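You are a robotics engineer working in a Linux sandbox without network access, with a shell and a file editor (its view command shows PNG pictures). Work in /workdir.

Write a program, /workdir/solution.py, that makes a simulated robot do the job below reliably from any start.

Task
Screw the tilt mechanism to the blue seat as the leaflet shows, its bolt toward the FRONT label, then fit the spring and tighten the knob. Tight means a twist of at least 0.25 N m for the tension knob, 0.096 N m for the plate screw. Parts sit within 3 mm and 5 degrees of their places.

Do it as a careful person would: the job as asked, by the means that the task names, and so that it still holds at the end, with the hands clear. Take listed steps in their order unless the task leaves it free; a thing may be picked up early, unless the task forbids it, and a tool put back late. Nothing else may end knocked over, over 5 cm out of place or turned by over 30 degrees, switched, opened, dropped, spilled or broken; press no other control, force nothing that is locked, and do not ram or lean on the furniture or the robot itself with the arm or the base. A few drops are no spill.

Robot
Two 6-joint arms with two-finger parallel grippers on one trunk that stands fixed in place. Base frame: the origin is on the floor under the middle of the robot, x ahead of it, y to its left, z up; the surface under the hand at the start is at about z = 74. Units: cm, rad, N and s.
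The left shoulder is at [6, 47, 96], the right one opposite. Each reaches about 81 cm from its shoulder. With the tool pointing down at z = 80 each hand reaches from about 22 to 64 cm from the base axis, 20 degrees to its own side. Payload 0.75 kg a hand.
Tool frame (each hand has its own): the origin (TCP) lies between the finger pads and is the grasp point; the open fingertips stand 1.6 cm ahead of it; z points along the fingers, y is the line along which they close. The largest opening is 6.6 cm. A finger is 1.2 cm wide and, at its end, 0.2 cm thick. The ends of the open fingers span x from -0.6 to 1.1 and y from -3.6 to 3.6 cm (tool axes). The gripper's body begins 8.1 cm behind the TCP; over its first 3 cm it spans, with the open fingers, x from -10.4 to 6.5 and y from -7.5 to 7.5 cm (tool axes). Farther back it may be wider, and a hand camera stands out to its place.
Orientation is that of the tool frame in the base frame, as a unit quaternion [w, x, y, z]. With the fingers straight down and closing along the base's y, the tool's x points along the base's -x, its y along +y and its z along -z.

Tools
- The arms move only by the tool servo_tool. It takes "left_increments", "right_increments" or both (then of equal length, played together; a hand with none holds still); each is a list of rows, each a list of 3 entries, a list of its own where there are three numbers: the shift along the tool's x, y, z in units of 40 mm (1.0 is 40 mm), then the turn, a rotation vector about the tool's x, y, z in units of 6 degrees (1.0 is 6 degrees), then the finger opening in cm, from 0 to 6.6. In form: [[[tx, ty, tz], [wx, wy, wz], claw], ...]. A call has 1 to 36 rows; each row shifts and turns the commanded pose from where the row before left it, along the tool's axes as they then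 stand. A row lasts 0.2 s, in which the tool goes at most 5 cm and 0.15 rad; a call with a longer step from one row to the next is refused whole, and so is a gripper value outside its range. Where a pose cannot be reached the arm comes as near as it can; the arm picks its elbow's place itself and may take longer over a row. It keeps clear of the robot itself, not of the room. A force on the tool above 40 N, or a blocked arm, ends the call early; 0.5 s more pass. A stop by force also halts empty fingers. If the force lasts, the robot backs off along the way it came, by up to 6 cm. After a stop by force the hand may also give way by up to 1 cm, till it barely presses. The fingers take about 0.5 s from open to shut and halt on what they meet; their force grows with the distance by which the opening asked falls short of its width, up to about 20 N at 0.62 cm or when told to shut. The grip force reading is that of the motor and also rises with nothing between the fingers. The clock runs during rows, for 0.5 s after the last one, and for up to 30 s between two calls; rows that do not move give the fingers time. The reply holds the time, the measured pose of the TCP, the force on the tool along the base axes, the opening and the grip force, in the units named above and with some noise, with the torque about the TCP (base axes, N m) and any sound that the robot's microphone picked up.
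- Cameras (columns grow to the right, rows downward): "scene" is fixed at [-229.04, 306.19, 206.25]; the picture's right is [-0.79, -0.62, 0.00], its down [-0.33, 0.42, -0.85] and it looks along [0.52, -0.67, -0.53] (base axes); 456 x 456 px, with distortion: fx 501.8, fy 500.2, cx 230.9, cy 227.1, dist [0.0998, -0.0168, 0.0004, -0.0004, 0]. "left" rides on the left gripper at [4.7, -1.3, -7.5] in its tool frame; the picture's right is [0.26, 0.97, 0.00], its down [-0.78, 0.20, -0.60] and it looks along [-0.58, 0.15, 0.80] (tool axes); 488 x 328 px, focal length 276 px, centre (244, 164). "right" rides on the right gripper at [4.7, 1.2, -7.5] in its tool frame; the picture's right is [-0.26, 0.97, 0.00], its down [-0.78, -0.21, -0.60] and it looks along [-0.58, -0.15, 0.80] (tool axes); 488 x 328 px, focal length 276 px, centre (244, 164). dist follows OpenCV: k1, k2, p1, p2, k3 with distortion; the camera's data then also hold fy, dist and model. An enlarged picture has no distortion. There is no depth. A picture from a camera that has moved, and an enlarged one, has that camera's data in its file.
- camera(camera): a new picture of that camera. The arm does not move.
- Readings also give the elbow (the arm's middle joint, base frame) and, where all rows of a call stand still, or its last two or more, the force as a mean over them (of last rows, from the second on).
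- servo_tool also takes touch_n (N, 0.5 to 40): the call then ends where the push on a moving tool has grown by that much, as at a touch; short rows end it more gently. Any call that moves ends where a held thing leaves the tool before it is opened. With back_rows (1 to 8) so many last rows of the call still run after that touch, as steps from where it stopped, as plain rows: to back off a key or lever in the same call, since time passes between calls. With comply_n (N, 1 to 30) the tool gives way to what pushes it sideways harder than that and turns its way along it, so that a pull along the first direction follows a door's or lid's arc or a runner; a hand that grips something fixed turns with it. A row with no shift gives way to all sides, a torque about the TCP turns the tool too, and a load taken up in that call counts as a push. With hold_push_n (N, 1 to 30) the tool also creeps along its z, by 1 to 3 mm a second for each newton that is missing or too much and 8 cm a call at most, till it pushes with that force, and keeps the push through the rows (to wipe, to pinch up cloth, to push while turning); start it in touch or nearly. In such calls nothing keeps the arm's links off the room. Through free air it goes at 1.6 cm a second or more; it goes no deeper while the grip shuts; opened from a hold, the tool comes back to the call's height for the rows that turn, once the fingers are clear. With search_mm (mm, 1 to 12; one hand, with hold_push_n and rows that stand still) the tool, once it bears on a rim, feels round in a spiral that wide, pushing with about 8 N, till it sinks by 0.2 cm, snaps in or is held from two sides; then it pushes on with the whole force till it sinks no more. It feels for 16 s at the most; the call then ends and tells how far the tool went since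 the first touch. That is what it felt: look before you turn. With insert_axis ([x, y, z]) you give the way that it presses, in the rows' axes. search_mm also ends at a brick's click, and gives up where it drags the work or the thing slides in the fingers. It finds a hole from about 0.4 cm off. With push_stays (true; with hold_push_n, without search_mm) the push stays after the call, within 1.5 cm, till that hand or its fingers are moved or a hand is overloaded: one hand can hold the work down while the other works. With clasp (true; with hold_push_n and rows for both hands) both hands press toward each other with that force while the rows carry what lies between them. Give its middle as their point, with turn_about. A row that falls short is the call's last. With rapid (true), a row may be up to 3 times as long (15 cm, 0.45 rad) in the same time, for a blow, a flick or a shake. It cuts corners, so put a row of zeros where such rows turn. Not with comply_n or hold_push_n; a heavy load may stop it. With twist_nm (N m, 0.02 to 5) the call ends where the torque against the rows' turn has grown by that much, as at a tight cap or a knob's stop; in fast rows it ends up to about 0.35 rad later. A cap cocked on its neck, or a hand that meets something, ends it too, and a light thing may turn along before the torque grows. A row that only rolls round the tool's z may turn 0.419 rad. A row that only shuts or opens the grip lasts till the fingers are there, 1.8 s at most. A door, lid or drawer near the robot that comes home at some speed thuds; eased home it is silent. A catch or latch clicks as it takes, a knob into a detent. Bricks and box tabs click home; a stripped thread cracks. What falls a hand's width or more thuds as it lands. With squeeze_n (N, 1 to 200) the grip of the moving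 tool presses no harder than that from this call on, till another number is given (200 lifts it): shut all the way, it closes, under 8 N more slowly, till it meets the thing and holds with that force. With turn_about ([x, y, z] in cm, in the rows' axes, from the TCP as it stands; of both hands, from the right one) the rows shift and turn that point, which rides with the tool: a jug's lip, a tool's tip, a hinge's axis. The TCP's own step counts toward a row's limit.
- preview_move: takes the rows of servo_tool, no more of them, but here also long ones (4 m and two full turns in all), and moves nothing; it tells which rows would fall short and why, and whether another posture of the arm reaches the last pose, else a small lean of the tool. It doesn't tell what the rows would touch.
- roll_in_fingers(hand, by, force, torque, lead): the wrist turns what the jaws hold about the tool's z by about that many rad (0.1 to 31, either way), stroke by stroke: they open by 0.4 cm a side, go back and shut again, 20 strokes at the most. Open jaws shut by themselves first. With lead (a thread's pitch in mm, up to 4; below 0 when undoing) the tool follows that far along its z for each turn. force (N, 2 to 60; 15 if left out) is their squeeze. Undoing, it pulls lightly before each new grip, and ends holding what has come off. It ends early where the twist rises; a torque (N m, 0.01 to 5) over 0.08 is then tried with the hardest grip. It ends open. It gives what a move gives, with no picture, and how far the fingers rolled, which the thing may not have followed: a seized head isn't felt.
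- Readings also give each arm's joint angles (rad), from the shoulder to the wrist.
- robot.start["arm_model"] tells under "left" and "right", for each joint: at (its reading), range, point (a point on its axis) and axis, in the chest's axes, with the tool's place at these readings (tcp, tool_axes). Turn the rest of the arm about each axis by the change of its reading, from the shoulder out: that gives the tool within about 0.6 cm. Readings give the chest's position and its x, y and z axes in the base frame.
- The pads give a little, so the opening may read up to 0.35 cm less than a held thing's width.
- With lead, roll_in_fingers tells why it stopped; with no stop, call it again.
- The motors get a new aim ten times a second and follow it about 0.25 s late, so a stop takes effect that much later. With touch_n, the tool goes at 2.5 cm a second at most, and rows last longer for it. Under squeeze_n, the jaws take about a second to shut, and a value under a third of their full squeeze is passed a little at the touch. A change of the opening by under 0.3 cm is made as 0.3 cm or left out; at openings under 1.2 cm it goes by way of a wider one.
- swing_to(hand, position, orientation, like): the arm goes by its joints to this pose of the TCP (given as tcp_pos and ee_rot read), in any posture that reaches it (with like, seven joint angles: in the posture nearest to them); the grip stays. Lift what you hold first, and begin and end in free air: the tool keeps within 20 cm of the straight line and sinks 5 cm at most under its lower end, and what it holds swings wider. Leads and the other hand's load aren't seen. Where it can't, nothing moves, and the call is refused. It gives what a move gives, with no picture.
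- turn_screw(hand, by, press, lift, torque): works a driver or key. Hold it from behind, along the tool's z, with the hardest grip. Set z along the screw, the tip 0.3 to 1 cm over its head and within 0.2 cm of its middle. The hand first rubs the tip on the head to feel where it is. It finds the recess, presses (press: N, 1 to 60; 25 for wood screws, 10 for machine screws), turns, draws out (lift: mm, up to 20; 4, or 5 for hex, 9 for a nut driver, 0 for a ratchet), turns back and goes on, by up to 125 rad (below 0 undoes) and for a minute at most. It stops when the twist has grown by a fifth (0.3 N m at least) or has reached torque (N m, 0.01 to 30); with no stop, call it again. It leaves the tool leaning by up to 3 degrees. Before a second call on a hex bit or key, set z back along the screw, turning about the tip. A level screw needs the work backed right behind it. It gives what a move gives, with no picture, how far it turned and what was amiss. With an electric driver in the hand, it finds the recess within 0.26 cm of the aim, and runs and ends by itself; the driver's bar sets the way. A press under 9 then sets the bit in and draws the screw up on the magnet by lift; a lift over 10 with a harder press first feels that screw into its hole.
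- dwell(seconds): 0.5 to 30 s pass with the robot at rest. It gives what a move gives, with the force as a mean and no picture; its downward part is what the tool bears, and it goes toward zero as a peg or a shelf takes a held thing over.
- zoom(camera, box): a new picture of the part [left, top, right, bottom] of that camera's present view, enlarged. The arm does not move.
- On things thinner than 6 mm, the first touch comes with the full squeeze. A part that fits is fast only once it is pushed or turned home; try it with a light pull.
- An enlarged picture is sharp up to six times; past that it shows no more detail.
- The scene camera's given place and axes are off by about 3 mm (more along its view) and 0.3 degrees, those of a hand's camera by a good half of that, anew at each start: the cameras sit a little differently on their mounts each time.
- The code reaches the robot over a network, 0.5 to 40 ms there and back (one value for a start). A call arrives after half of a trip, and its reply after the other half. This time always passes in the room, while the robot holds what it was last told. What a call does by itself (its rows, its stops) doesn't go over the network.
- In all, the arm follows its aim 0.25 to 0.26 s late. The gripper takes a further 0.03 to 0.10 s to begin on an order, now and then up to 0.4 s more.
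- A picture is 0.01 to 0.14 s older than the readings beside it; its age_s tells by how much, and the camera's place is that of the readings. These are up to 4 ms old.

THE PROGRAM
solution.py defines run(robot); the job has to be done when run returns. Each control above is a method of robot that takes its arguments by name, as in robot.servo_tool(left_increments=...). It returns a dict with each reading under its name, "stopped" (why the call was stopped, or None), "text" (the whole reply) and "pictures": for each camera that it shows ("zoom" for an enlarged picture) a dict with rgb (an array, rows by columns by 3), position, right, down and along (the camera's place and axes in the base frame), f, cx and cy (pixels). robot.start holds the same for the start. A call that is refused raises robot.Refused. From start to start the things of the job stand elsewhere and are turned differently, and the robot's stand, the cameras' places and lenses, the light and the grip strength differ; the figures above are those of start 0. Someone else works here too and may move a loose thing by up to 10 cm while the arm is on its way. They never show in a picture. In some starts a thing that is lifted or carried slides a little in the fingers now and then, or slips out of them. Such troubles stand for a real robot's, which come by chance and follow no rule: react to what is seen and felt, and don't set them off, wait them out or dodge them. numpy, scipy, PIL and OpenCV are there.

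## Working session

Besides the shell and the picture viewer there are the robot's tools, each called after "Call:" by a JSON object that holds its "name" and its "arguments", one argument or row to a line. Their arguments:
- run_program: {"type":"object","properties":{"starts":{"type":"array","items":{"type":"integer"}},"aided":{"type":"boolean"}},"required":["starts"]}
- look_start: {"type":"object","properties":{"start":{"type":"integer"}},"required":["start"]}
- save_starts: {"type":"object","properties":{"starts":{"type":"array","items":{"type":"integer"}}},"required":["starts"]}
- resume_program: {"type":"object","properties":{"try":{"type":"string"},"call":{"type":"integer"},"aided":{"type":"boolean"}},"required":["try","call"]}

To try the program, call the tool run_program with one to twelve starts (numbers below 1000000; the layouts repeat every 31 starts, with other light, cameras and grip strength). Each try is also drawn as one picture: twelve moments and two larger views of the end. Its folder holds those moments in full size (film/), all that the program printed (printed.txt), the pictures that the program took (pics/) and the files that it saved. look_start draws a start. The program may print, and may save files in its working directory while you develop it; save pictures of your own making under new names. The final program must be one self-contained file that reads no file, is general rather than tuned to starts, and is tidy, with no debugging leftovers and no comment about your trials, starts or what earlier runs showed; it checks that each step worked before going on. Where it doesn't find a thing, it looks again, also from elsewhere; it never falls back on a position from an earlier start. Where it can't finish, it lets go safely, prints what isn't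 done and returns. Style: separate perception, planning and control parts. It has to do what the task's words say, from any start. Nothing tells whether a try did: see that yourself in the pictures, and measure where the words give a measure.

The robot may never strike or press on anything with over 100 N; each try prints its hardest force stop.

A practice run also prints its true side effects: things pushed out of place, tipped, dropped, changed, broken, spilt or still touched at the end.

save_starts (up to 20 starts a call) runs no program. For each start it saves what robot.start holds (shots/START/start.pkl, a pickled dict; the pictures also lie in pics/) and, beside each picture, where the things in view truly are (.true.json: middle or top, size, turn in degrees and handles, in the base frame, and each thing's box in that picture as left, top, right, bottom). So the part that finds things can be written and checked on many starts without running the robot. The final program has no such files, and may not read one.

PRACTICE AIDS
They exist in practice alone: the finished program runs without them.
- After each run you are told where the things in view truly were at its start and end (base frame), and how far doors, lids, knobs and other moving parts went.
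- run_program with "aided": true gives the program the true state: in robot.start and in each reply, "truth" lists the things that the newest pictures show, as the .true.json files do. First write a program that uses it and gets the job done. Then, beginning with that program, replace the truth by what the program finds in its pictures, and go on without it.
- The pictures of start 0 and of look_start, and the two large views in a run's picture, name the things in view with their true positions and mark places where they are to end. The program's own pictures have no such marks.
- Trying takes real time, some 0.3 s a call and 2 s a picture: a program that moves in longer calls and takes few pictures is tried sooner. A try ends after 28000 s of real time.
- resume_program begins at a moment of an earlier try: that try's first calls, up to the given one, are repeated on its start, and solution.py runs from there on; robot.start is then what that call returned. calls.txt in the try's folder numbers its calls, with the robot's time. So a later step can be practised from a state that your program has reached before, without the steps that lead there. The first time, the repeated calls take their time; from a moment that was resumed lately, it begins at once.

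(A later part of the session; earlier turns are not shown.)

```bash
cd /workdir && cat src/30_perception.py; cat t64.py
```

```text
# ---- finding the things

def locate(views, kind, centre, half, yaw=None, needed=0.6):
    """Looks for an upright thing of a kind within half of a centre, and near a yaw if that is given."""
    if kind.PERIOD == 0:
        yaws = [0.0]
    else:
        turn = 1.5 * kind.STEP / max(np.linalg.norm(o.points[:, :2], axis=1).max() for o in kind.EDGES)
        yaws = np.arange(0, kind.PERIOD, turn) if yaw is None else yaw + np.arange(-3, 4) * turn
    fits = [fit_outlines(views, kind.EDGES, pose, 2 * kind.STEP, "xyt" if kind.PERIOD else "xy", needed)
            for score, pose in search(views, kind.EDGES, centre, half, kind.STEP, yaws, 2, needed) if score > kind.SCORE]
    pose, share = max(fits, key=lambda fit: fit[1], default=(None, 0.0))
    return pose if share > kind.SHARE else None


def stands_at(view, kind, pose):
    """Whether a picture from any side shows a round thing at a place."""
    score = search([view], kind.EDGES, pose.p, 0.4, kind.STEP, needed=0.25)[0][0]
    dbg('      stands %.2f' % score)
    return score > 0.6 * kind.SCORE


def find_hole(view, centre, half):
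    """The middle of a hole in the plate, on the seat's level; None if none shows."""
    top, foot = (Outline.circle([0, 0, z], Mechanism.HOLE, count=90, glossy=True) for z in (Mechanism.PLATE, 0.0))
    far_side = foot.outward @ (view.pose.p - centre) < -0.3 * norm((view.pose.p - centre)[:2])
    score, pose = search([view], [top, foot.part(far_side)], centre, half, 0.015)[0]
    return pose.p if score > 0.36 else None


def find_nut_below(view, hole, half):
    """The middle of the insert that shows through a hole of the plate; None if none shows."""
    step, sight = 0.012, view.pose.p - hole
    plan, parallax = Plan(view, hole, half + 0.32, step), sight[:2] / sight[2]
    cells = np.arange(len(plan.seen)) - len(plan.seen) // 2
    spots = np.dstack(np.meshgrid(cells, cells)) * step
    for height in (0.0, Mechanism.PLATE):
        plan.seen &= np.linalg.norm(spots + height * parallax, axis=-1) < Mechanism.HOLE - 0.015
    spokes = Outline.circle([0, 0, 0], 1.0, count=150).outward[:, :2]
    rim, floor = Seat.BORE * spokes, Seat.BORE * spokes + Seat.BORE_DEPTH * parallax
    shown = np.linalg.norm(floor, axis=1) < Seat.BORE - 0.03
    places = np.round(np.vstack([rim, floor[shown]]) / step).astype(int) + 26
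    score = 0
    for image, values in zip([*plan.slopes(brightness), plan.seen], [*-np.vstack([spokes, spokes[shown]]).T, -0.45]):
        kernel = np.zeros((53, 53), np.float32)
        np.add.at(kernel, (places[:, 1], places[:, 0]), values)
        score = score + cv2.filter2D(image.astype(np.float32), -1, kernel, borderType=cv2.BORDER_CONSTANT)
    return hole + np.r_[spots[score > 0.93 * score.max()].mean(0), 0] if score.max() > 14 else None


def find_hole_and_nut(view, centre, half):
    """A hole of the plate and the insert below it (nan if that is hidden); None if no hole shows."""
    hole = find_hole(view, centre, half)
    nut = None if hole is None else find_nut_below(view, hole, 0.6)
    return None if hole is None else (hole, np.full(3, np.nan) if nut is None else nut)


def find_head(view, centre, half, on_wood):
    """The middle of an upright screw's head, on the level of centre; None if none shows."""
    score, pose = search([view], Screw.ON_WOOD if on_wood else Screw.ON_PLATE, centre, half, 0.02)[0]
    dbg('      head %.2f' % score, pose.p - centre)
    return pose.p if score > (0.7 if on_wood else 0.45) else None


def find_bolt(view, centre, half):
    """The middle of the bolt's end; None if it does not show."""
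    score, pose = search([view], Mechanism.BOLT_END, centre, half, 0.02)[0]
    dbg('      bolt %.2f' % score, pose.p - centre)
    return pose.p if score > 0.45 else None


def find_spring_on_bolt(views, spot):
    """The foot of the spring if it stands round the bolt at a spot, else None."""
    score, pose = search(views, Spring.RING, spot, 0.9, 0.06)[0] if views else (0.0, None)
    dbg('      ring %.2f' % score)
    return pose.p if score > 0.55 else None


def find_knob_on_bolt(views, spot):
    """The foot of the knob if it sits on the bolt near a spot, else None."""
    pose, share = fit_outlines(views, Knob.EDGES, Pose(spot), 0.6, "xyz", 0.3) if len(views) > 1 else (None, 0.0)
    dbg('      knob %.2f' % share, pose and pose.p - spot)
    return pose.p if share > 0.25 and norm((pose.p - spot)[:2]) < 1.2 else None


def find_mouth(view, centre, half):
    """The middle of the driver's empty hole in the tool block; None if it does not show."""
    score, pose = search([view], ToolBlock.MOUTH, centre, half, 0.03)[0]
    dbg('      mouth %.2f' % score, pose.p - centre)
    return pose.p if score > 0.6 else None


def find_held_driver(view, pose):
    """The pose of the driver in the camera's own hand, by its body; None if it is not there."""
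    view.gap += 4   # the fingers pass behind the outline
    tool = view.arm.tool(view.q)
    flat = tool.inverse() @ pose
    side = flat.R[:, np.abs(flat.R[1]).argmax()]
    flat = Pose(R=turn_between(side * np.sign(side[1]), [0, 1, 0])) @ flat
    for slid in (0, 9, -9, 18, -18):
        pose = tool @ Pose(R=rot_y(deg(slid))) @ flat.shifted([0, -flat.p[1], 0])
        for reach, free in ((1.5, "xzb"), (0.4, "xyzb"), (0.15, "xyzbt")):
            pose, share = fit_outlines([view], Driver.body(pose.inverse()(view.pose.p)), pose, reach, free, 0.3, tool)
        dbg('      body %.2f' % share)
        if share > 0.45:
            return pose
    return None


def find_bit(view, pose):
    """The held driver's pose, sharpened by an enlarged picture of its bit."""
    eye = view.pose.p
    parts = [part.at(pose, eye) for part in Driver.bit(pose.inverse()(eye))]
    sights = np.vstack([part.points for part in parts]) - eye
    level = (eye - pose.p + sights * (pose.p[2] - eye[2]) / sights[:, 2:]) * [1, 1, 0]
    outline = Outline(level, np.vstack([part.outward for part in parts]), faint, glossy=True)
    score, found = search([view], [outline], pose.p, 0.2, 0.015)[0]
    dbg('      bit %.2f' % score, pose.inverse()(found.p))
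    return Pose(found.p, pose.R) if score > 0.45 else pose


def spot_fallen(view, kind, centre, half):
    """Where, near a point of the ground, a picture shows something like a fallen thing: (score, pose) pairs."""
    return [found for tilt in kind.TILTS[:2] for found in search_shape(
        [view], kind.LOOK, deg(tilt), centre, half, kind.SIZE / 25,
        np.radians(np.arange(0, 360 if tilt else 1, 24)), 3) if found[0] > 0.35]


def fit_fallen(views, kind, centres):
    """The best (score, pose) for a fallen thing near one of some points of the ground, by several pictures."""
    def best(tilt, centre, half, step, yaws):
        score, pose = search_shape(views, kind.LOOK, deg(tilt), centre, half, step, yaws)[0]
        return score, pose, tilt, np.r_[pose(resting(kind.PROFILE, deg(tilt)).inverse().p)[:2], centre[2]]

    rough = [best(tilt, centre, 0.7 * kind.SIZE, kind.SIZE / 35, np.radians(np.arange(0, 360 if tilt % 180 else 1, 15)))
             for tilt in kind.TILTS for centre in centres]
    dbg('      fallen', ['%d/%.1f:%.2f' % (f[2], f[3][2], f[0]) for f in rough])
    _, pose, tilt, centre = max(rough, key=lambda fit: fit[0])
    yaws = pose.yaw + np.radians(np.arange(-12, 13, 2)) if tilt % 180 else [0.0]
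    return best(tilt, centre, 0.1 * kind.SIZE, kind.SIZE / 70, yaws)[:2]


def orient_driver(views, pose):
    """Of the poses in which the driver's body looks alike, the one whose way bar shows green and red; else None."""
    middle = middle_of(Driver)
    options = [pose @ Pose(middle, rot_x(flip)) @ Pose(-middle, rot_z(deg(turn)))
               for flip in (0.0, math.pi) for turn in range(0, 360, 90)]
    ends, scores = np.array([option(Driver.BAR) for option in options]), np.zeros(len(options))
    for view in views:
        colours = cv2.GaussianBlur(green_or_red(view.rgb), (0, 0), 0.8 / view.grain(pose(middle)))
        scores += cv2.remap(colours, np.float32(view.project(ends)), None, cv2.INTER_LINEAR) @ [1, -1]
    dbg('      orient', scores)
    return options[scores.argmax()] if scores.max() > 0.04 else None


def find_nuts(view, centre, half):
    """The seat's threaded inserts that show in a view, as points on the seat's level."""
    found = []
    for score, pose in search([view], Seat.NUT, centre, half, 0.1, count=6):
        if score > 0.55 and view.shows(Outline.circle(pose.p, 1.0).points, 3, 0.3).all():
            pose, share = fit_outlines([view], Seat.NUT[:2], pose, 0.25)
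            if share > 0.55:
                found.append(pose.p)
    return np.array(found).reshape(-1, 3)


def fit_level(model, found):
    """The level pose that brings model points nearest to found points."""
    a, b = model - model.mean(0), found - found.mean(0)
    R = rot_z(math.atan2((a[:, 0] * b[:, 1] - a[:, 1] * b[:, 0]).sum(), (a[:, :2] * b[:, :2]).sum()))
    return Pose(found.mean(0) - R @ model.mean(0), R)


def fit_some(model, found, slack):
    """The level pose that brings four or three model points within slack of found ones; None if there is none."""
    known = np.flatnonzero(np.isfinite(found).all(1))
    for count in (4, 3):
        fits = [(fit_level(model[some], found[some]), some) for some in map(list, itertools.combinations(known, count))]
        miss, pose = min(((np.abs(pose(model[some]) - found[some]).max(), pose) for pose, some in fits),
                         key=lambda fit: fit[0], default=(math.inf, None))
        if miss < slack:
            return pose
    return None


def apart(one, other):
    """How far the four holes lie from each other, at worst, in two poses."""
    return np.linalg.norm(one(Seat.HOLES) - other(Seat.HOLES), axis=1).max()


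def seat_from_nuts(found):
    """The seat's pose but for a half turn, from three or four inserts; None if they form no such pattern."""
    for count in (4, 3):
        for chosen in itertools.permutations(found, count):
            for model in (Seat.HOLES[:count], Seat.HOLES[-count:]):
                pose = fit_level(model, np.array(chosen))
                if np.linalg.norm(pose(model) - chosen, axis=1).max() < 1.6:
                    return pose
    return None


def label_side(views, seat):
    """+1 if the yellow FRONT label lies toward the pose's x, -1 if it lies opposite, 0 if that is unclear."""
    shares = []
    for side in (1, -1):
        spots = seat(Seat.LABEL * [side, 1, 1])
        values = np.concatenate([warmth(view.sample(spots))[view.shows(spots, 2, 0.3)] for view in views])
        shares.append((values > 0.7).mean() if len(values) > 30 else None)
    front, back = shares
    if front is None or back is None or abs(front - back) < 0.3:
        return 0
    return 1 if front > back else -1


class Calibration:
    """Fits both arms' errors and the seat's place to sightings of the seat's inserts."""

    def __init__(self, arms):
        self.arms = arms
        self.sightings = []

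    def add(self, view, seat, found):
        """Notes the found inserts that lie near their expected places; gives their number."""
        gaps = np.linalg.norm(seat(Seat.HOLES)[:, None] - found, axis=2)
        pairs = [(k, row.argmin()) for k, row in enumerate(gaps) if len(row) and row.min() < 5]
        if pairs:
            holes, picks = np.array(pairs).T
            self.sightings.append((view, holes, view.project(found[picks])))
        return len(pairs)

    def solve(self, seat):
        """Gives the seat's pose and each view's miss in pixels."""
        size = len(Arm.SPREAD)

        def misses(values):
            for i, arm in enumerate(self.arms):
                arm.calibrate(values[3 + i * size:3 + (i + 1) * size] * Arm.SPREAD)
            holes = seat.nudged(np.array([values[0], values[1], 0, 0, 0, values[2] / 20]))(Seat.HOLES)
            return [view.project(holes[which]) - pixels for view, which, pixels in self.sightings]

        def residuals(values):
            return np.concatenate([miss.ravel() / 0.25 for miss in misses(values)] + [values[:3] / 10, values[3:] / 1.5])

        begin = np.concatenate([np.zeros(3)] + [arm.values / Arm.SPREAD for arm in self.arms])
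        values = least_squares(residuals, begin, loss="soft_l1", f_scale=3, max_nfev=30, ftol=1e-5).x
        errors = np.array([np.abs(miss).max() for miss in misses(values)])
        return seat.nudged(np.array([values[0], values[1], 0, 0, 0, values[2] / 20])), errors

    @staticmethod
    def telling(arm, postures, points, count):
        """Of many postures, the few whose pictures of the points tell most about the arm's errors."""
        values, slopes = arm.values, []
        views = [View(arm, q, 6.6) for q in postures]
        shown = [points[view.shows(points, 20, 0.8)] for view in views]
        for change in np.vstack([np.zeros(len(values)), np.diag(0.1 * Arm.SPREAD)]):
            arm.calibrate(values + change)
            slopes.append([view.project(part).ravel() for view, part in zip(views, shown)])
        arm.calibrate(values)
        gains = [np.array(pixels[1:]) - pixels[0] for pixels in zip(*slopes)]
        gains = [J @ J.T / (0.1 * 0.25) ** 2 for J in gains]
        known, chosen = np.eye(len(values)), []
        for _ in range(min(count, len(gains))):
            chosen.append(max((i for i in range(len(gains)) if i not in chosen),
                              key=lambda i: np.linalg.slogdet(known + gains[i])[1]))
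            known = known + gains[chosen[-1]]
        return [postures[i] for i in chosen]
exec(open('dev/off.py').read())
run,ck,src=sys.argv[1:4]; ids=[int(a) for a in sys.argv[4:]]
J,V,L=loadck('runs/'+run,ck,'runs/'+src)
ids=[max(j for j in V if j<=i) for i in ids]; print(ids,[V[i].pose.p.round(1) for i in ids])
tile([gam(bgr(V[i]),0.7) for i in ids],3 if len(ids)!=4 else 2)
```

```bash
cd /workdir && python t64.py 098_start111 screws 098_start111 284 364 544 547 550 556 2>&1 | tail -2; echo; cat runs/09[0-8]*/o.txt runs/08[0-9]*/o.txt | grep ' head ' | awk '{print int($3*20)/20}' | sort -n | uniq -c
```

```text
[284, 364, 544, 547, 550, 556] [array([35.3, -6.8, 96.7]), array([ 33.7,  -6. , 102.3]), array([ 38.9, -10.5,  98. ]), array([42.8, -0.3, 99.4]), array([33.4,  2.9, 97.1]), array([ 33.6, -12.5, 100.1])]

      6 0
      2 0.1
      7 0.2
      7 0.25
      4 0.3
      1 0.35
      5 0.4
      3 0.45
      2 0.5
      1 0.55
      3 0.65
     16 0.7
     56 0.75
     79 0.8
     46 0.85
      9 0.9
    104 0.95
```

View /workdir/m1.png

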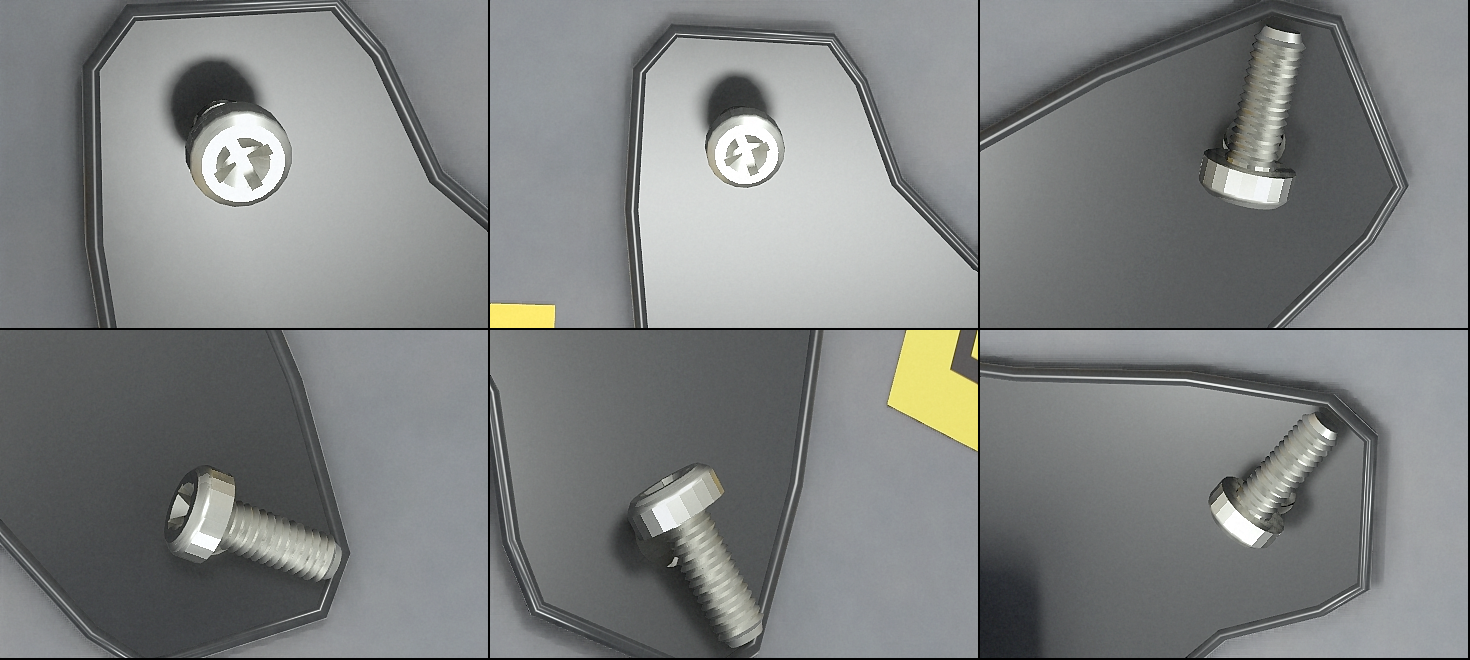

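```bash
cd /workdir && grep ' head 0\.\(4\|5\|6\)' runs/09[0-8]*/o.txt runs/08[0-9]*/o.txt | cut -c1-100; for s in 113 117; do echo == $s; awk '/checkpoint screws/{f=1} /checkpoint driver/{f=0} f' runs/098_start$s/o.txt | grep -v '^  File\|^$\|travel\|body\|  bit' | sed 's/  */ /g' | cut -c1-100 | awk '/press/{p=$0; n++; if(n==1)print; next} {if(n>1)print p " (" n ")"; n=0; print}'; done
```

```text
runs/091_start105/o.txt:#564       head 0.44 [-0.02  0.    0.  ]
runs/096_start103/o.txt:#1505       head 0.41 [ 0.4  -0.36  0.  ]
runs/096_start103/o.txt:#1607       head 0.41 [ 0.38 -0.3   0.  ]
runs/096_start103/o.txt:#1673       head 0.49 [ 0.38 -0.36  0.  ]
runs/098_start111/o.txt:#544       head 0.41 [-0.22  0.2   0.  ]
runs/098_start111/o.txt:#553       head 0.40 [-0.22  0.34  0.  ]
runs/098_start111/o.txt:#556       head 0.47 [-0.3   0.24  0.  ]
runs/098_start113/o.txt:#661       head 0.57 [-0.06  0.02  0.  ]
runs/098_start114/o.txt:#711       head 0.65 [0.02 0.04 0.  ]
runs/088_start100/o.txt:#634       head 0.67 [0. 0. 0.]
runs/088_start102/o.txt:#387       head 0.67 [0. 0. 0.]
runs/088_start105/o.txt:#563       head 0.51 [-0.04 -0.02  0.  ]
runs/088_start105/o.txt:#602       head 0.54 [-0.04 -0.02  0.  ]
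runs/088_start109/o.txt:#369       head 0.46 [-0.12  0.    0.  ]
== 113
#453 checkpoint screws call 453 t 532.5 cpu 43
#459 driver None
#459 driver (array([-0.23 , 0.172, -0. ]), -0.02070589295969416)
#470 gap 4.17 [ 0.612 0.578 1.925 -1.602 1.206 -0.651] [ 0.082 -0.008 0.009]
#478 lifted [0.022 0.145 8.863] [-0.002 -0.007 1. ] [ 0.612 0.364 1.903 -1.507 1.194 -0.899] [False]
#478 drive right 3 (np.float64(0.0), array([ 1.176, 0.266, 2.037, -1.689, 1.028, -0.847]), array([Fa
#482 look [ 0.083 0.317 -0.057] [ 0.986 -0.317 0.044]
#482 head 0.76 [-0.04 -0.02 0. ]
#493 hover [-0.021 -0.039 0.327]
#496 press [-0.011 -0.01 -0.256] 0
#514 press [-0.017 -0.024 -1.019] 1 (10)
#518 out 3 [-0.137 -0.174 0.503] 0.05119197444609491
#520 drive right 0 (np.float64(0.0), array([ 0.827, 0.436, 1.736, -1.88 , 0.681, -0.909]), array([Fa
#526 look [-0.002 0.099 -0.002] [ 0.41 -0.05 0.014]
#526 head 0.80 [-0.02 -0.02 0. ]
#531 hover [0.003 0.004 0.382]
#534 press [-0.034 -0.026 -0.291] 0
#548 press [ 0.041 -0.033 -1.005] 1 (8)
#552 out 3 [0.057 0.003 0.584] 0.04869551249273729
#557 look [-0.023 -0.053 0.016] [-0.2 0.048 -0.013]
#563 look [ 0.014 -0.008 -0.016] [ 0.013 0.115 -0.031]
#563 held out [31.059 0.211 86.809] [ 0.01 -0.007 1. ] [ 0.815 0.24 1.945 -1.224 -0.745 -2.181] [0.7
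#572 gap 4.17 [0.848 0.174 1.89 1.695 0.719 1.124] [ 0.036 -0.12 0.036]
#578 drive left 2 (np.float64(0.0), array([0.599, 0.095, 2.1 , 1.869, 0.729, 0.902]), array([False])
#582 look [0.096 0.231 0.118] [ 0.284 -0.492 0.152]
#582 head 0.78 [-0.04 0. 0. ]
#593 hover [-0.02 -0.003 0.337]
#596 press [-0.044 -0.122 -0.021] 0
#612 press [-0.596 -0.136 -1.104] 1 (9)
#616 out 3 [-0.107 -0.092 0.514] 0.03644540724171602
#618 drive left 1 (np.float64(0.0), array([0.553, 0.365, 1.705, 2.033, 0.445, 0.913]), array([False]
#622 look [-0.055 1.113 0.435] [3.614 0.066 0.014]
#622 head 0.71 [-0.02 0.02 0. ]
#633 hover [-0.021 0.03 0.377]
#636 press [-0.046 -0.204 0.264] 0
#652 press [ 0.54 0.588 -0.815] 0 (9)
#656 out 3 [-0.216 -0.204 0.633] 0.04138737686619731
#661 look [ 0.033 0.728 -0.221] [ 2.508 -0.01 -0.002]
#661 head 0.57 [-0.06 0.02 0. ]
#664 hover [-0.03 0.009 0.381]
#667 press [ 0.038 -0.008 -0.288] 0
#679 press [-0.031 0.089 -0.966] 1 (7)
#683 out 3 [ 0.065 -0.212 0.642] 0.036944238375631544
#688 look [-0.016 -0.133 -0.018] [-0.333 0.01 0.001]
#694 look [ 0.014 0.008 -0.014] [-0.207 -0.114 -0.017]
#694 held out [35.233 0.179 86.638] [-0.002 -0.002 1. ] [0.766 0.279 1.82 1.81 0.85 0.996] [0.601 0.
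#701 gap 4.17 [0.747 0.326 1.831 1.869 0.812 0.998] [-0.042 0.115 0.095]
#707 REFUSED swing_to it found no way there; nothing moved
#707 REFUSED swing_to it found no way there; nothing moved
#714 look [ 0.051 -0.092 0.034] [-0.19 -0.011 0.168]
#715 mouth 0.72 [ 0.21 -0.21 0. ]
#723 look [-0.024 0.104 -0.004] [ 0.003 -0.014 0.003]
#725 back [ 0.205 -0.279 -0.019] 0.25156030663206375
#735 driver (array([ 0.079, 0.198, -0. ]), 0.23233663099165724)
== 117
#384 checkpoint screws call 384 t 460.6 cpu 37
#391 driver None
#391 driver (array([-0.131, -0.011, -0. ]), 0.005077380014563371)
#402 gap 4.18 [ 0.583 0.454 2.211 1.051 -1.059 2.698] [ 0.072 0.039 -0.013]
#410 lifted [ 0.113 -0.026 8.98 ] [-0.003 -0.001 1. ] [ 0.583 0.195 2.183 1.229 -0.939 2.389] [False
#410 drive right 3 (np.float64(0.0), array([ 1.008, 0.261, 2.05 , 0.789, -0.634, 2.561]), array([Fal
#416 look [ 0.061 0.194 -0.045] [ 0.676 -0.389 -0.077]
#416 head 0.86 [0. 0.02 0. ]
#421 hover [0.033 0.02 0.311]
#424 press [-0.008 -0.029 -0.235] 0
#438 press [-0.057 -0.079 -0.968] 1 (8)
#442 out 3 [0.171 0.001 0.664] 0.041334710460021906
#444 drive right 0 (np.float64(0.0), array([ 0.807, 0.559, 1.527, 1.051, -0.459, 2.245]), array([Fal
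#450 look [-0.014 0.19 0.007] [ 0.598 0.058 -0.015]
#450 head 0.80 [ 0. -0.02 0. ]
#461 hover [-0.061 -0.015 0.333]
#464 press [ 0.009 -0.019 -0.296] 0
#476 press [-0.106 -0.085 -1. ] 1 (7)
#480 out 3 [0.274 0.165 1.007] 0.0427656984408864
#485 look [-0.015 0.088 -0.008] [ 0.32 0.073 -0.02 ]
#485 REFUSED swing_to it found no way there; nothing moved
#492 look [-0.004 -0.042 -0.017] [ 0.005 0.025 -0.007]
#492 held out [32.578 0.214 87.04 ] [ 0.017 -0.013 1. ] [0.722 0.376 1.726 1.586 1.024 1.082] [ 0.81
#499 gap 4.18 [0.899 0.117 1.953 2.051 0.435 0.956] [ 0.017 -0.045 0.035]
#504 drive left 2 (np.float64(0.0), array([0.465, 0.001, 2.221, 1.934, 0.756, 0.871]), array([False]
#508 look [ 0.046 0.04 -0.142] [-0.402 -0.374 -0.147]
#508 head 0.79 [ 0. -0.04 0. ]
#513 hover [0.038 0.004 0.365]
#516 press [-0.21 0.026 -0.475] 0
#534 press [ 0.605 0.214 -1.037] 0 (10)
#538 out 3 [ 0.168 -0.073 0.692] 0.04349829613402689
#543 look [-0.049 0.891 -0.303] [2.498 0.202 0.048]
#543 head 0.71 [0. 0. 0.]
#554 hover [-0.051 -0.137 0.334]
#557 press [-0.16 -0.075 -0.441] 0
#573 press [-0.063 -0.102 -1.266] 1 (9)
#577 out 3 [ 0.136 -0.003 0.649] 0.04738637107203314
#579 drive left 1 (np.float64(0.0), array([0.419, 0.263, 1.864, 2.22 , 0.5 , 0.77 ]), array([False])
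#583 look [0.124 0.045 0.513] [ 0.321 -0.217 -0.046]
#583 head 0.84 [-0.04 -0.02 0. ]
#594 hover [-0.002 -0.011 0.34 ]
#597 press [ 0.082 -0.034 -0.006] 0
#611 press [-0.022 0.073 -0.762] 1 (8)
#615 out 3 [ 0.124 -0.033 0.772] 0.05321152418776254
#620 look [-0.031 -0.167 -0.191] [-0.422 -0.016 -0.003]
#625 look [ 0.008 -0.057 -0.169] [-0.598 -0.077 -0.017]
#625 held out [32.501 -0.018 86.227] [0.003 0.006 1. ] [0.791 0.201 1.864 1.797 0.755 1.076] [0.653 
#632 gap 4.18 [0.8 0.271 1.915 1.896 0.763 0.917] [0.031 0.083 0.059]
#637 REFUSED swing_to it found no way there; nothing moved
#639 REFUSED swing_to it found no way there; nothing moved
#645 look [0.019 0.023 0.161] [0.586 0.175 0.177]
#646 mouth 0.73 [ 0.12 -0.06 0. ]
#658 look [-0.001 0.01 0.005] [ 0.038 -0.002 0. ]
#660 back [ 0.071 -0.105 0.072] -0.0007208402563965155
#668 driver (array([ 0.257, 0.182, -0. ]), 0.020460166233762678)
```

```bash
cd /workdir && cat src/62_mechanism.py; awk '/checkpoint cal/{f=1} /checkpoint mech/{f=0} f' runs/098_start118/o.txt | grep -v '^  File\|^$\|travel' | sed 's/  */ /g' | cut -c1-130 | head -150
```

```text
class MechanismStep:
    """Carries the mechanism onto the seat and lines its holes up with the inserts."""

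    GOOD, FAIR = 0.13, 0.18
    LIFTING_REACH = 35.0
    FINGERTIP = np.array([0.0, 0.0, 1.3])

    def __init__(self, bench):
        self.bench = bench
        self.hand = bench.left

    @property
    def place(self):
        return self.bench.places[Mechanism]

    def lifting_place(self):
        """Where the mechanism is near enough to the shoulder to be lifted high."""
        out = (self.place.p - self.hand.arm.shoulder) * [1, 1, 0]
        return self.place.shifted(-unit(out) * max(0.0, norm(out) - self.LIFTING_REACH))

    def plan_carry(self):
        """A grip, the postures over the mechanism and over the seat, and the place nearest its own that they reach."""
        seat, hand, options = self.bench.seat, self.hand, []
        for grip, short in itertools.product(Mechanism.GRIPS, (0, 2, 4, 6, 8, 10)):
            place = seat.shifted(short * unit((hand.arm.shoulder - seat.p) * [1, 1, 0]))
            stands = (hand.planner.stands(pose @ grip, -UP, back, [Mechanism.NAME])
                      for pose, back in ((self.place, 8.0), (self.lifting_place(), 9.0), (place, 2.5)))
            for take, lift, put in itertools.product(*stands):
                if min(take[1][4] * lift[1][4], lift[2][4] * put[1][4]) > 0 and abs(take[1] - put[1]).max() < 3.5:
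                    cost = max(take[0], lift[0], put[0]) + 2 * (1 + grip.R[2, 2]) + 0.1 * short + (short > 0)
                    options.append((cost, grip, take[2], put[2], place))
        if not options:
            raise Failure("no grip carries the mechanism to the seat")
        return min(options, key=lambda option: option[0])[1:]

    def pushers(self, spot, way):
        """The ways to push at a spot with shut fingers, or with the left hand astride the housing; the cheapest first."""
        found = []
        for hand in (self.bench.left, self.bench.right):
            opening, hand.body.opening = hand.body.opening, 0.0
            for turn, lean, roll in itertools.product(range(-120, 121, 30), (0, 14, 28, 40, 50), (0, 90, 180, 270)):
                R = leaning(math.atan2(way[1], way[0]) + deg(turn), deg(lean), deg(roll))
                overhang = max(0.0, R[:, 2] @ way / R[2, 2])
                pose = Pose(spot - (1.2 + overhang) * way - R @ self.FINGERTIP, R)
                for strain, q, over in hand.planner.stands(pose, -UP, 3.0, ["other arm"], 0.7)[:1]:
                    cost = strain + (lean / 50) ** 2 + 2 * overhang + 0.1 * np.abs(q[3:]).sum()
                    found.append((cost + 0.3 * (hand is not self.hand), hand, pose, over, 0.0))
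            hand.body.opening = opening
        for pose in (self.place @ grip for grip in Mechanism.GRIPS):
            if norm(np.cross(spot - pose.p, way)[2]) < 0.1 and abs(way @ pose.R[:, 1]) > 0.99:
                for strain, q, over in self.hand.planner.stands(pose, -UP, 6.0, [Mechanism.NAME, "other arm"])[:1]:
                    found.append((strain + 2 + pose.R[2, 2], self.hand, pose, over, Hand.OPEN))
        return sorted(found, key=lambda pusher: pusher[0])

    def plan_push(self):
        """The first of a few pushes that together bring the mechanism to its place: its pusher, way, length and effect."""
        place, seat = self.place, self.bench.seat
        middle, arm = Mechanism.MIDDLE_OF_WEIGHT, norm(Seat.HOLES[0])
        wanted = np.r_[place.inverse()(seat(middle))[:2] - middle[:2], arm * wrap(seat.yaw - place.yaw)]
        spots, ways = Mechanism.PUSHES[:, 0], Mechanism.PUSHES[:, 1]
        levers = np.cross(spots - middle, ways)[:, 2]
        effects = np.c_[ways[:, :2], arm * levers / Mechanism.GYRATION ** 2]
        usable = np.ones(len(spots), bool)
        while usable.any():
            amounts = nnls(np.vstack([effects.T, np.full(len(spots), 0.06)]) * usable, np.r_[wanted, 0])[0]
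            k = int((amounts * (1 + np.abs(levers) / 4)).argmax())
            way = place.R @ ways[k]
            pushers = self.pushers(place(spots[k]), way)
            dbg('plan', wanted, amounts.round(2), k, [(p[1].name, round(p[0], 1), p[4]) for p in pushers[:1]])
            if pushers and amounts[k] > 0:
                length = min(amounts[k] * (0.8 if way[0] > 0.5 else 1.0), 3.0)
                effect = np.r_[place.R[:2, :2] @ effects[k, :2], 0, 0, 0, effects[k, 2] / arm] * length
                return pushers[0][1:], way, length * (1 + (levers[k] / Mechanism.GYRATION) ** 2), effect
            usable[k if amounts[k] > 0 else slice(None)] = False
        raise Failure("no hand reaches to push the mechanism into place")

    def straddle(self, pose):
        self.hand.approach(pose.shifted(4.0 * UP), within=0.05, tries=4)
        self.hand.slide(pose, 0.6)

    def take(self, grip):
        """Grips the mechanism from just above; gives the grip as it came out, or None."""
        hand = self.hand
        self.straddle(self.place @ grip)
        if abs(hand.grip(0.0) - Mechanism.WIDTH) > 0.3:
            dbg('gap', hand.gap)
            self.let_go()
            return None
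        dbg('gap', hand.gap, hand.pose.p - (self.place @ grip).p)
        hand.hold(Mechanism.SPHERES, self.place, Mechanism.WEIGHT)
        return self.place.inverse() @ hand.pose

    def let_go(self):
        self.hand.release(Hand.OPEN)
        self.hand.slide(self.hand.pose.shifted(4 * UP))

    def carry(self):
        """Brings the mechanism from the table onto the seat."""
        bench, hand = self.bench, self.hand
        for _ in range(5):
            grip, over, target, place = self.plan_carry()
            hand.travel(over)
            shift = bench.check(Mechanism, [hand.picture()])
            if shift is None:
                bench.find(hand, Mechanism, [self.place.p], 14)
            elif shift < 1.0 and (grip := self.take(grip)):
                break
        else:
            raise Failure("the mechanism could not be gripped")
        del bench.obstacles[Mechanism.NAME]
        hand.body.weight = Mechanism.WEIGHT / 3
        hand.slide(self.lifting_place() @ grip)
        hand.body.weight = Mechanism.WEIGHT
        hand.slide((self.lifting_place() @ grip).shifted(9 * UP))
        hand.travel(target)
        hand.slide((place @ grip).shifted(-0.2 * UP), 0.4)
        hand.body.weight = 0.0
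        hand.relax()
        lies = hand.pose @ grip.inverse()
        dbg('lies', lies.p - place.p, lies.yaw - place.yaw)
        bench.note(Mechanism, Pose([*lies.p[:2], Seat.TOP], rot_z(lies.yaw)))
        self.let_go()

    def push(self):
        (hand, pose, over, opening), way, length, effect = self.plan_push()
        bench = self.bench
        bench.make_room(hand, over)
        hand.grip(opening)
        hand.travel(over)
        if opening:
            self.straddle(pose)
            moved = hand.shove(pose.R.T @ way * -opening / 2, way, length, 0.45)
        else:
            hand.approach(pose.shifted(0.6 * UP), self.FINGERTIP, within=0.1, tries=2)
            hand.step(pose)
            moved = hand.shove(self.FINGERTIP, way, length, 0.8)
        dbg('pushed', hand.name, pose.R[:, 2], way, '%.2f of %.2f' % (moved, length), effect * moved / length)
        bench.note(Mechanism, self.place.nudged(effect * moved / length))
        hand.slide(hand.pose.shifted(4.5 * UP))
        hand.grip(Hand.OPEN)
        if hand is not self.hand:
            bench.park(hand)

    def sight(self, half):
        """For the holes that show: their places in the model, where they lie, and where the inserts below them lie."""
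        found = []
        for hole in Seat.HOLES:
            spot = self.place(hole)
            seen = self.bench.inspect(self.hand, spot, lambda view: find_hole_and_nut(view, spot, half))
            if seen is not None:
                found.append((hole, *seen))
        return np.array(found).reshape(-1, 3, 3).transpose(1, 0, 2)

    def measure(self):
        """Finds the mechanism on the seat by its holes; gives how far the worst one lies from its insert."""
        bench = self.bench
        for half in (1.0, 0.7, 0.7, 1.0):
            model, holes, nuts = self.sight(half)
            pose = fit_some(model, holes, 0.2)
            if pose is None:
                bench.find(self.hand, Mechanism, [self.place.p], 10)
                continue
            bench.note(Mechanism, pose)
            seat = fit_some(model, nuts, 0.2)
            if seat is not None and apart(seat, bench.seat) > 0.35:
                bench.set_seat(seat)
            pose = fit_some(model, bench.seat(model) + holes - nuts, 0.05)
            dbg('measure', self.place.p - bench.seat.p, pose and (pose.p - bench.seat.p, round(pose.yaw - bench.seat.yaw, 4)))
            if pose is not None:
                bench.note(Mechanism, pose)
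            if pose is not None or apart(self.place, bench.seat) > 0.45:
                return apart(self.place, bench.seat)
        raise Failure("the mechanism's holes and the inserts are not seen")

    def find(self):
        """Finds the mechanism: below where it left the hand, else where it was last seen, else to the left of the seat."""
        bench = self.bench
        if bench.lost is not None:
            below = bench.lost * [1, 1, 0]
            bench.obstacles[Mechanism.NAME] = [Box(below + [-16, -16, TABLE], bench.lost + [16, 16, 2])]
            bench.find(self.hand, Mechanism, [below + TABLE * UP, below + Seat.TOP * UP], 10)
        else:
            last = self.place.p if Mechanism in bench.places else np.array([bench.seat.p[0], 40.0, TABLE])
            bench.find(self.hand, Mechanism, [last], 16)
        bench.obstacles.pop("unseen on the left", None)
        bench.lost = None

    def run(self):
        bench = self.bench
        bench.park(bench.right)
        self.find()
        for attempt in range(24):
            try:
                if self.place.p[2] < Seat.TOP - 1:
                    self.carry()
                else:
                    miss = self.measure()
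                    dbg('MISS', miss)
                    if miss < (self.GOOD if attempt < 14 else self.FAIR):
                        return
                    self.push()
            except Dropped:
                dbg('TROUBLE')
                bench.lost = self.hand.pose.p
                self.let_go()
                self.find()
        raise Failure("the mechanism's holes could not be lined up")
#100 checkpoint cal call 100 t 119.4 cpu 11
#135 gap 5.58 [ 0.058 -0.007 0.057]
#141 lies [ 0.011 -0.184 -0.005] 0.006330006364523522
#156 measure [-5.825 5.24 0. ] None
#156 MISS 7.929945532942166
#156 plan [ 5.299 5.77 -0.095] [0. 0. 0. 1.14 0. 0. 0. 0.66 0. 0. 0. 0. 0. 6.52 0. 0. 0. ] 13 [('left', np.float64(0.1), 0.0)]
#166 shove F -0.7 step 0.16 went 0.218 moved 0.00 [-0.03 -0.03 -0.03]
#167 shove F -0.0 step 0.16 went 0.106 moved 0.00 [-0.05 -0.05 -0.02]
#168 shove F 0.4 step 0.16 went 0.125 moved 0.00 [-0.07 -0.07 0.07]
#169 shove F 1.2 step 0.16 went 0.095 moved 0.00 [-0.07 -0.08 0.05]
#170 shove F 2.9 step 0.16 went 0.021 moved -0.04 [-0.07 -0.07 0.05]
#171 shove F 3.6 step 0.60 went 0.543 moved 0.50 [-0.03 -0.03 0.12]
#172 shove F 3.7 step 0.60 went 0.598 moved 1.10 [-0.01 -0.01 0.23]
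#173 shove F 3.1 step 0.60 went 0.647 moved 1.75 [0.01 0.01 0.31]
#174 shove F 2.7 step 0.60 went 0.625 moved 2.37 [-0.02 -0.02 0.43]
#175 shove F 2.7 step 0.51 went 0.512 moved 2.89 [-0.04 -0.05 0.54]
#176 shove F 2.7 step 0.15 went 0.153 moved 3.04 [-0.05 -0.05 0.54]
#177 shove F 2.9 step 0.07 went 0.058 moved 3.10 [-0.05 -0.06 0.54]
#179 pushed left [ 0. 0. -1.] [ 0.714 -0.701 0. ] 3.10 of 3.10 [ 2.137 -2.098 0. 0. 0. -0.069]
#198 measure [-4.003 3.503 0. ] None
#198 MISS 5.926762644537406
#198 plan [3.289 4.195 0.609] [0. 0. 0. 1.25 0. 0. 0. 0.34 0. 0. 0. 0. 0. 4.14 0. 0. 0. ] 13 [('left', np.float64(0.2), 0.0)]
#204 shove F 0.4 step 0.18 went 0.142 moved 0.00 [-0.03 -0.03 0.02]
#205 shove F 0.4 step 0.18 went 0.184 moved 0.00 [-0.01 -0.01 0.05]
#206 shove F 0.5 step 0.18 went 0.176 moved 0.00 [-0. -0. 0.06]
#207 shove F 0.9 step 0.18 went 0.144 moved 0.00 [0.03 0.02 0.07]
#208 shove F 1.9 step 0.18 went 0.096 moved 0.00 [-0.02 -0.02 0.05]
#209 shove F 2.7 step 0.18 went 0.108 moved 0.07 [0.01 0.01 0.05]
#210 shove F 3.4 step 0.60 went 0.536 moved 0.60 [0.05 0.04 0.06]
#211 shove F 3.0 step 0.60 went 0.633 moved 1.24 [0.11 0.1 0.13]
#212 shove F 3.7 step 0.60 went 0.535 moved 1.77 [0.15 0.14 0.17]
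#213 shove F 3.7 step 0.60 went 0.604 moved 2.38 [0.18 0.16 0.22]
#214 shove F 3.3 step 0.51 went 0.544 moved 2.92 [0.19 0.17 0.26]
#215 shove F 3.5 step 0.13 went 0.107 moved 3.03 [0.2 0.18 0.26]
#216 shove F 3.3 step 0.07 went 0.090 moved 3.12 [0.21 0.19 0.26]
#218 pushed left [ 0.163 -0.179 -0.97 ] [ 0.674 -0.738 0. ] 3.12 of 3.10 [ 2.032 -2.225 0. 0. 0. -0.07 ]
#236 measure [-1.979 1.27 0. ] None
#236 MISS 3.7949354097120547
#236 plan [0.972 2.192 1.449] [0. 0. 0. 1.32 0. 0. 0. 0.1 0. 0. 0. 0. 0. 1.22 0. 0. 0. ] 3 [('right', np.float64(0.5), 0.0)]
#249 shove F 0.1 step 0.25 went 0.214 moved 0.00 [0.01 0.11 0. ]
#250 shove F -0.0 step 0.25 went 0.287 moved 0.00 [0.01 0.09 0.01]
#251 shove F 0.1 step 0.25 went 0.204 moved 0.00 [0.01 0.12 0.09]
#252 shove F 0.7 step 0.25 went 0.026 moved 0.00 [0.01 0.11 0.1 ]
#253 shove F 1.3 step 0.25 went 0.039 moved 0.00 [0.01 0.13 0.09]
#254 shove F 1.7 step 0.25 went 0.097 moved 0.00 [0.02 0.17 0.12]
#255 shove F 2.1 step 0.25 went 0.079 moved 0.18 [0.03 0.23 0.17]
#256 shove F 2.9 step 0.60 went 0.300 moved 0.48 [0.03 0.29 0.2 ]
#257 shove F 3.7 step 0.60 went 0.312 moved 0.79 [0.04 0.36 0.29]
#258 shove F 4.0 step 0.60 went 0.507 moved 1.30 [0.04 0.37 0.4 ]
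#259 shove F 4.0 step 0.34 went 0.339 moved 1.63 [0.04 0.35 0.47]
#260 shove F 4.1 step 0.10 went 0.037 moved 1.67 [0.04 0.34 0.48]
#261 shove F 4.2 step 0.08 went 0.033 moved 1.70 [0.03 0.31 0.46]
#262 shove F 4.4 step 0.07 went -0.002 moved 1.70 [0.04 0.32 0.46]
#263 shove F 4.6 step 0.07 went 0.008 moved 1.71 [0.04 0.32 0.47]
#264 shove F 4.8 step 0.07 went -0.001 moved 1.71 [0.03 0.32 0.46]
#265 shove F 4.6 step 0.07 went 0.137 moved 1.85 [0.03 0.3 0.51]
#267 pushed right [ 0.143 0.195 -0.97 ] [ 0.994 -0.11 0. ] 1.85 of 1.78 [ 1.092 -0.121 0. 0. 0. 0.113]
#288 measure [-0.924 1.427 0. ] None
#288 MISS 1.9504597949009825
#288 plan [1.397 0.967 0.266] [0. 0. 0. 0.2 0. 0. 0. 0.63 0. 0. 0. 0. 0. 1.08 0. 0. 0. ] 13 [('left', np.float64(0.2), 0.0)]
#296 shove F -0.0 step 0.16 went 0.157 moved 0.00 [-0.11 -0.1 0.02]
#297 shove F -1.2 step 0.16 went 0.248 moved 0.00 [-0.1 -0.1 0.06]
#298 shove F -0.9 step 0.16 went 0.133 moved 0.00 [-0.1 -0.1 -0.02]
#299 shove F -0.6 step 0.16 went 0.129 moved 0.00 [-0.12 -0.11 -0.03]
#300 shove F 1.3 step 0.16 went 0.012 moved 0.00 [-0.12 -0.12 -0.04]
#301 shove F 2.7 step 0.16 went 0.043 moved -0.04 [-0.11 -0.1 -0.02]
#302 shove F 3.5 step 0.60 went 0.541 moved 0.50 [-0.05 -0.05 0.04]
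#303 shove F 2.8 step 0.27 went 0.324 moved 0.82 [-0.11 -0.1 0.2 ]
#304 shove F 2.0 step 0.07 went 0.136 moved 0.00 [-0.1 -0.09 0.25]
#305 shove F 1.8 step 0.16 went 0.171 moved 0.00 [-0.09 -0.09 0.29]
#306 shove F 1.8 step 0.16 went 0.154 moved 0.00 [-0.1 -0.09 0.31]
#307 shove F 1.6 step 0.16 went 0.174 moved 0.00 [-0.09 -0.09 0.33]
#309 pushed left [ 0.168 -0.174 -0.97 ] [ 0.694 -0.72 0. ] 0.00 of 0.89 [ 0. -0. 0. 0. 0. -0.]
#360 measure [-0.141 0.716 -0. ] None
#360 MISS 1.423478300376147
#360 plan [0.668 0.231 0.793] [0. 0. 0. 0.33 0. 0. 0. 0.57 0. 0. 0. 0. 0. 0. 0.14 0. 0. ] 7 [('left', np.float64(0.4), 0.0)]
#370 shove F -0.4 step 0.25 went 0.428 moved 0.00 [-0.13 0.01 0.1 ]
#371 shove F 0.1 step 0.25 went 0.029 moved 0.00 [ 0. -0. 0.11]
#372 shove F 0.6 step 0.25 went 0.018 moved 0.00 [ 0.08 -0. 0.1 ]
#373 shove F 0.9 step 0.25 went 0.122 moved 0.00 [ 0.16 -0.01 0.16]
#374 shove F 1.5 step 0.25 went 0.006 moved 0.00 [ 0.18 -0.01 0.16]
#375 shove F 2.1 step 0.25 went 0.004 moved -0.03 [ 0.18 -0.01 0.17]
#376 shove F 2.8 step 0.46 went 0.138 moved 0.11 [ 0.21 -0.01 0.18]
#377 shove F 3.4 step 0.36 went 0.089 moved 0.20 [ 0.22 -0.01 0.22]
#378 shove F 3.9 step 0.30 went 0.097 moved 0.29 [ 0.21 -0.01 0.22]
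#379 shove F 4.1 step 0.23 went 0.125 moved 0.42 [ 0.19 -0.01 0.22]
#380 shove F 3.9 step 0.14 went 0.264 moved 0.68 [ 0.18 -0.01 0.29]
#382 pushed left [ 0.392 -0.259 -0.883] [-0.06 -0.998 0. ] 0.68 of 0.62 [-0.037 -0.621 0. 0. 0. 0.024]
#396 measure [-0.058 -0.134 -0. ] None
#396 MISS 0.8213456490418106
#396 plan [-0.17 0.093 0.695] [0. 0. 0. 0.46 0.36 0. 0. 0. 0. 0. 0. 0. 0.17 0. 0. 0. 0. ] 3 [('right', np.float64(0.5), 0.0)]
#410 shove F 0.3 step 0.25 went 0.136 moved 0.00 [0.01 0.14 0.03]
#411 shove F 0.3 step 0.25 went 0.253 moved 0.00 [0. 0.07 0.02]
#412 shove F 0.3 step 0.25 went 0.265 moved 0.00 [-0. -0.01 0.07]
#413 shove F 0.5 step 0.25 went 0.199 moved 0.00 [0. 0.07 0.1 ]
#414 shove F 1.2 step 0.25 went -0.009 moved 0.00 [0. 0.07 0.08]
#415 shove F 1.7 step 0.25 went 0.104 moved 0.00 [0.01 0.14 0.12]
#416 shove F 2.3 step 0.25 went 0.062 moved 0.13 [0.01 0.15 0.13]
#417 shove F 2.8 step 0.34 went 0.171 moved 0.30 [0.01 0.18 0.18]
#418 shove F 3.1 step 0.22 went 0.130 moved 0.43 [0.01 0.18 0.22]
#419 shove F 3.3 step 0.13 went 0.068 moved 0.49 [0.01 0.17 0.24]
#420 shove F 3.4 step 0.09 went 0.065 moved 0.56 [0.01 0.17 0.28]
#421 shove F 3.4 step 0.07 went 0.071 moved 0.63 [0.01 0.19 0.29]
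#423 pushed right [ 0.216 0.11 -0.97 ] [ 0.999 -0.052 0. ] 0.63 of 0.62 [ 0.374 -0.019 0. 0. 0. 0.039]
#429 REFUSED swing_to it found no way there; nothing moved
#444 measure [ 0.339 -0.052 -0. ] (array([ 0.27 , -0.024, 0. ]), -0.0196)
#444 MISS 0.5048361137287111
#444 plan [-0.031 -0.255 0.253] [0. 0. 0. 0.15 0.4 0. 0. 0. 0. 0. 0. 0. 0.03 0. 0. 0. 0. ] 4 []
#444 plan [-0.031 -0.255 0.253] [0. 0. 0. 0. 0. 0. 0. 0. 0. 0. 0. 0. 0.29 0. 0.36 0. 0. ] 14 [('left', np.float64(0.8), 0.0)]
#453 shove F -0.2 step 0.25 went 0.415 moved 0.00 [-0. 0. -0.07]
#454 shove F 0.1 step 0.25 went 0.038 moved 0.00 [-0. 0. -0.07]
#455 shove F 0.3 step 0.25 went 0.072 moved 0.00 [-0.03 0.03 -0.1 ]
#456 shove F 0.7 step 0.25 went 0.025 moved 0.00 [-0.05 0.05 -0.1 ]
#457 shove F 1.0 step 0.25 went 0.020 moved 0.00 [-0.08 0.08 -0.11]
#458 shove F 1.3 step 0.25 went 0.013 moved 0.00 [-0.09 0.09 -0.09]
#459 shove F 1.7 step 0.25 went -0.005 moved 0.00 [-0.08 0.08 -0.09]
#460 shove F 2.1 step 0.25 went 0.012 moved -0.02 [-0.09 0.09 -0.08]
#461 shove F 2.5 step 0.29 went 0.009 moved -0.01 [-0.09 0.1 -0.07]
#462 shove F 2.9 step 0.28 went 0.006 moved -0.00 [-0.1 0.11 -0.07]
#463 shove F 3.3 step 0.28 went 0.022 moved 0.02 [-0.11 0.11 -0.06]
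#464 shove F 3.6 step 0.26 went 0.005 moved 0.02 [-0.11 0.11 -0.05]
#465 shove F 3.9 step 0.26 went 0.066 moved 0.09 [-0.13 0.13 -0.05]
#466 shove F 4.1 step 0.21 went 0.071 moved 0.16 [-0.12 0.13 -0.02]
#467 shove F 4.2 step 0.16 went 0.115 moved 0.27 [-0.11 0.11 0.01]
#468 shove F 4.0 step 0.08 went 0.203 moved 0.48 [-0.1 0.1 0.04]
#470 pushed left [ 0.446 -0.462 -0.766] [-0.719 -0.694 0. ] 0.48 of 0.39 [-0.316 -0.305 0. 0. 0. 0.016]
#485 measure [ 0.25 -0.446 0. ] None
#485 MISS 0.6490190563791134
#485 plan [-0.451 -0.245 0.149] [0. 0. 0. 0. 0.24 0. 0. 0. 0. 0. 0. 0. 0.45 0. 0. 0. 0. ] 12 [('right', np.float64(0.9), 0.0)]
#499 shove F -0.4 step 0.25 went 0.429 moved 0.00 [-0.11 0. -0.02]
#500 shove F -0.2 step 0.25 went 0.155 moved 0.00 [ 0.07 -0. 0.03]
#501 shove F 0.4 step 0.25 went -0.018 moved 0.00 [ 0.14 -0. 0.02]
#502 shove F 1.0 step 0.25 went -0.003 moved 0.00 [ 0.14 -0. 0.02]
#503 shove F 1.5 step 0.25 went 0.016 moved 0.00 [ 0.16 -0. 0.03]
#504 shove F 2.1 step 0.25 went 0.002 moved -0.02 [ 0.15 -0. 0.03]
#505 shove F 2.5 step 0.34 went 0.126 moved 0.10 [ 0.22 -0. 0.05]
#506 shove F 2.9 step 0.25 went 0.098 moved 0.20 [ 0.28 -0. 0.09]
#507 shove F 3.3 step 0.18 went 0.004 moved 0.21 [ 0.29 -0. 0.08]
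#508 shove F 3.6 step 0.18 went 0.020 moved 0.23 [ 0.31 -0. 0.09]
#509 shove F 4.0 step 0.16 went 0.010 moved 0.24 [ 0.3 -0. 0.09]
#510 shove F 4.3 step 0.16 went 0.008 moved 0.24 [ 0.29 -0. 0.1 ]
#511 shove F 4.6 step 0.15 went -0.006 moved 0.24 [ 0.28 -0. 0.1 ]
#512 shove F 4.4 step 0.16 went 0.253 moved 0.49 [ 0.27 -0. 0.17]
#514 pushed right [ 0.409 0.231 -0.883] [0.01 1. 0. ] 0.49 of 0.46 [0.005 0.479 0. 0. 0. 0.01 ]
#533 measure [ 0.295 -0.054 0. ] (array([ 0.212, -0.017, 0. ]), -0.0025)
#533 MISS 0.24137135002196825
#533 plan [-0.018 -0.21 0.033] [0. 0. 0. 0. 0.21 0. 0. 0. 0. 0. 0. 0. 0.02 0. 0. 0. 0. ] 4 []
#533 plan [-0.018 -0.21 0.033] [0. 0. 0. 0. 0. 0.12 0. 0. 0. 0. 0. 0. 0.1 0. 0.12 0. 0. ] 14 [('left', np.float64(0.8), 0.0)]
#543 shove F -0.2 step 0.25 went 0.368 moved 0.00 [ 0. -0. -0.08]
#544 shove F 0.2 step 0.25 went 0.001 moved 0.00 [ 0. -0. -0.08]
```

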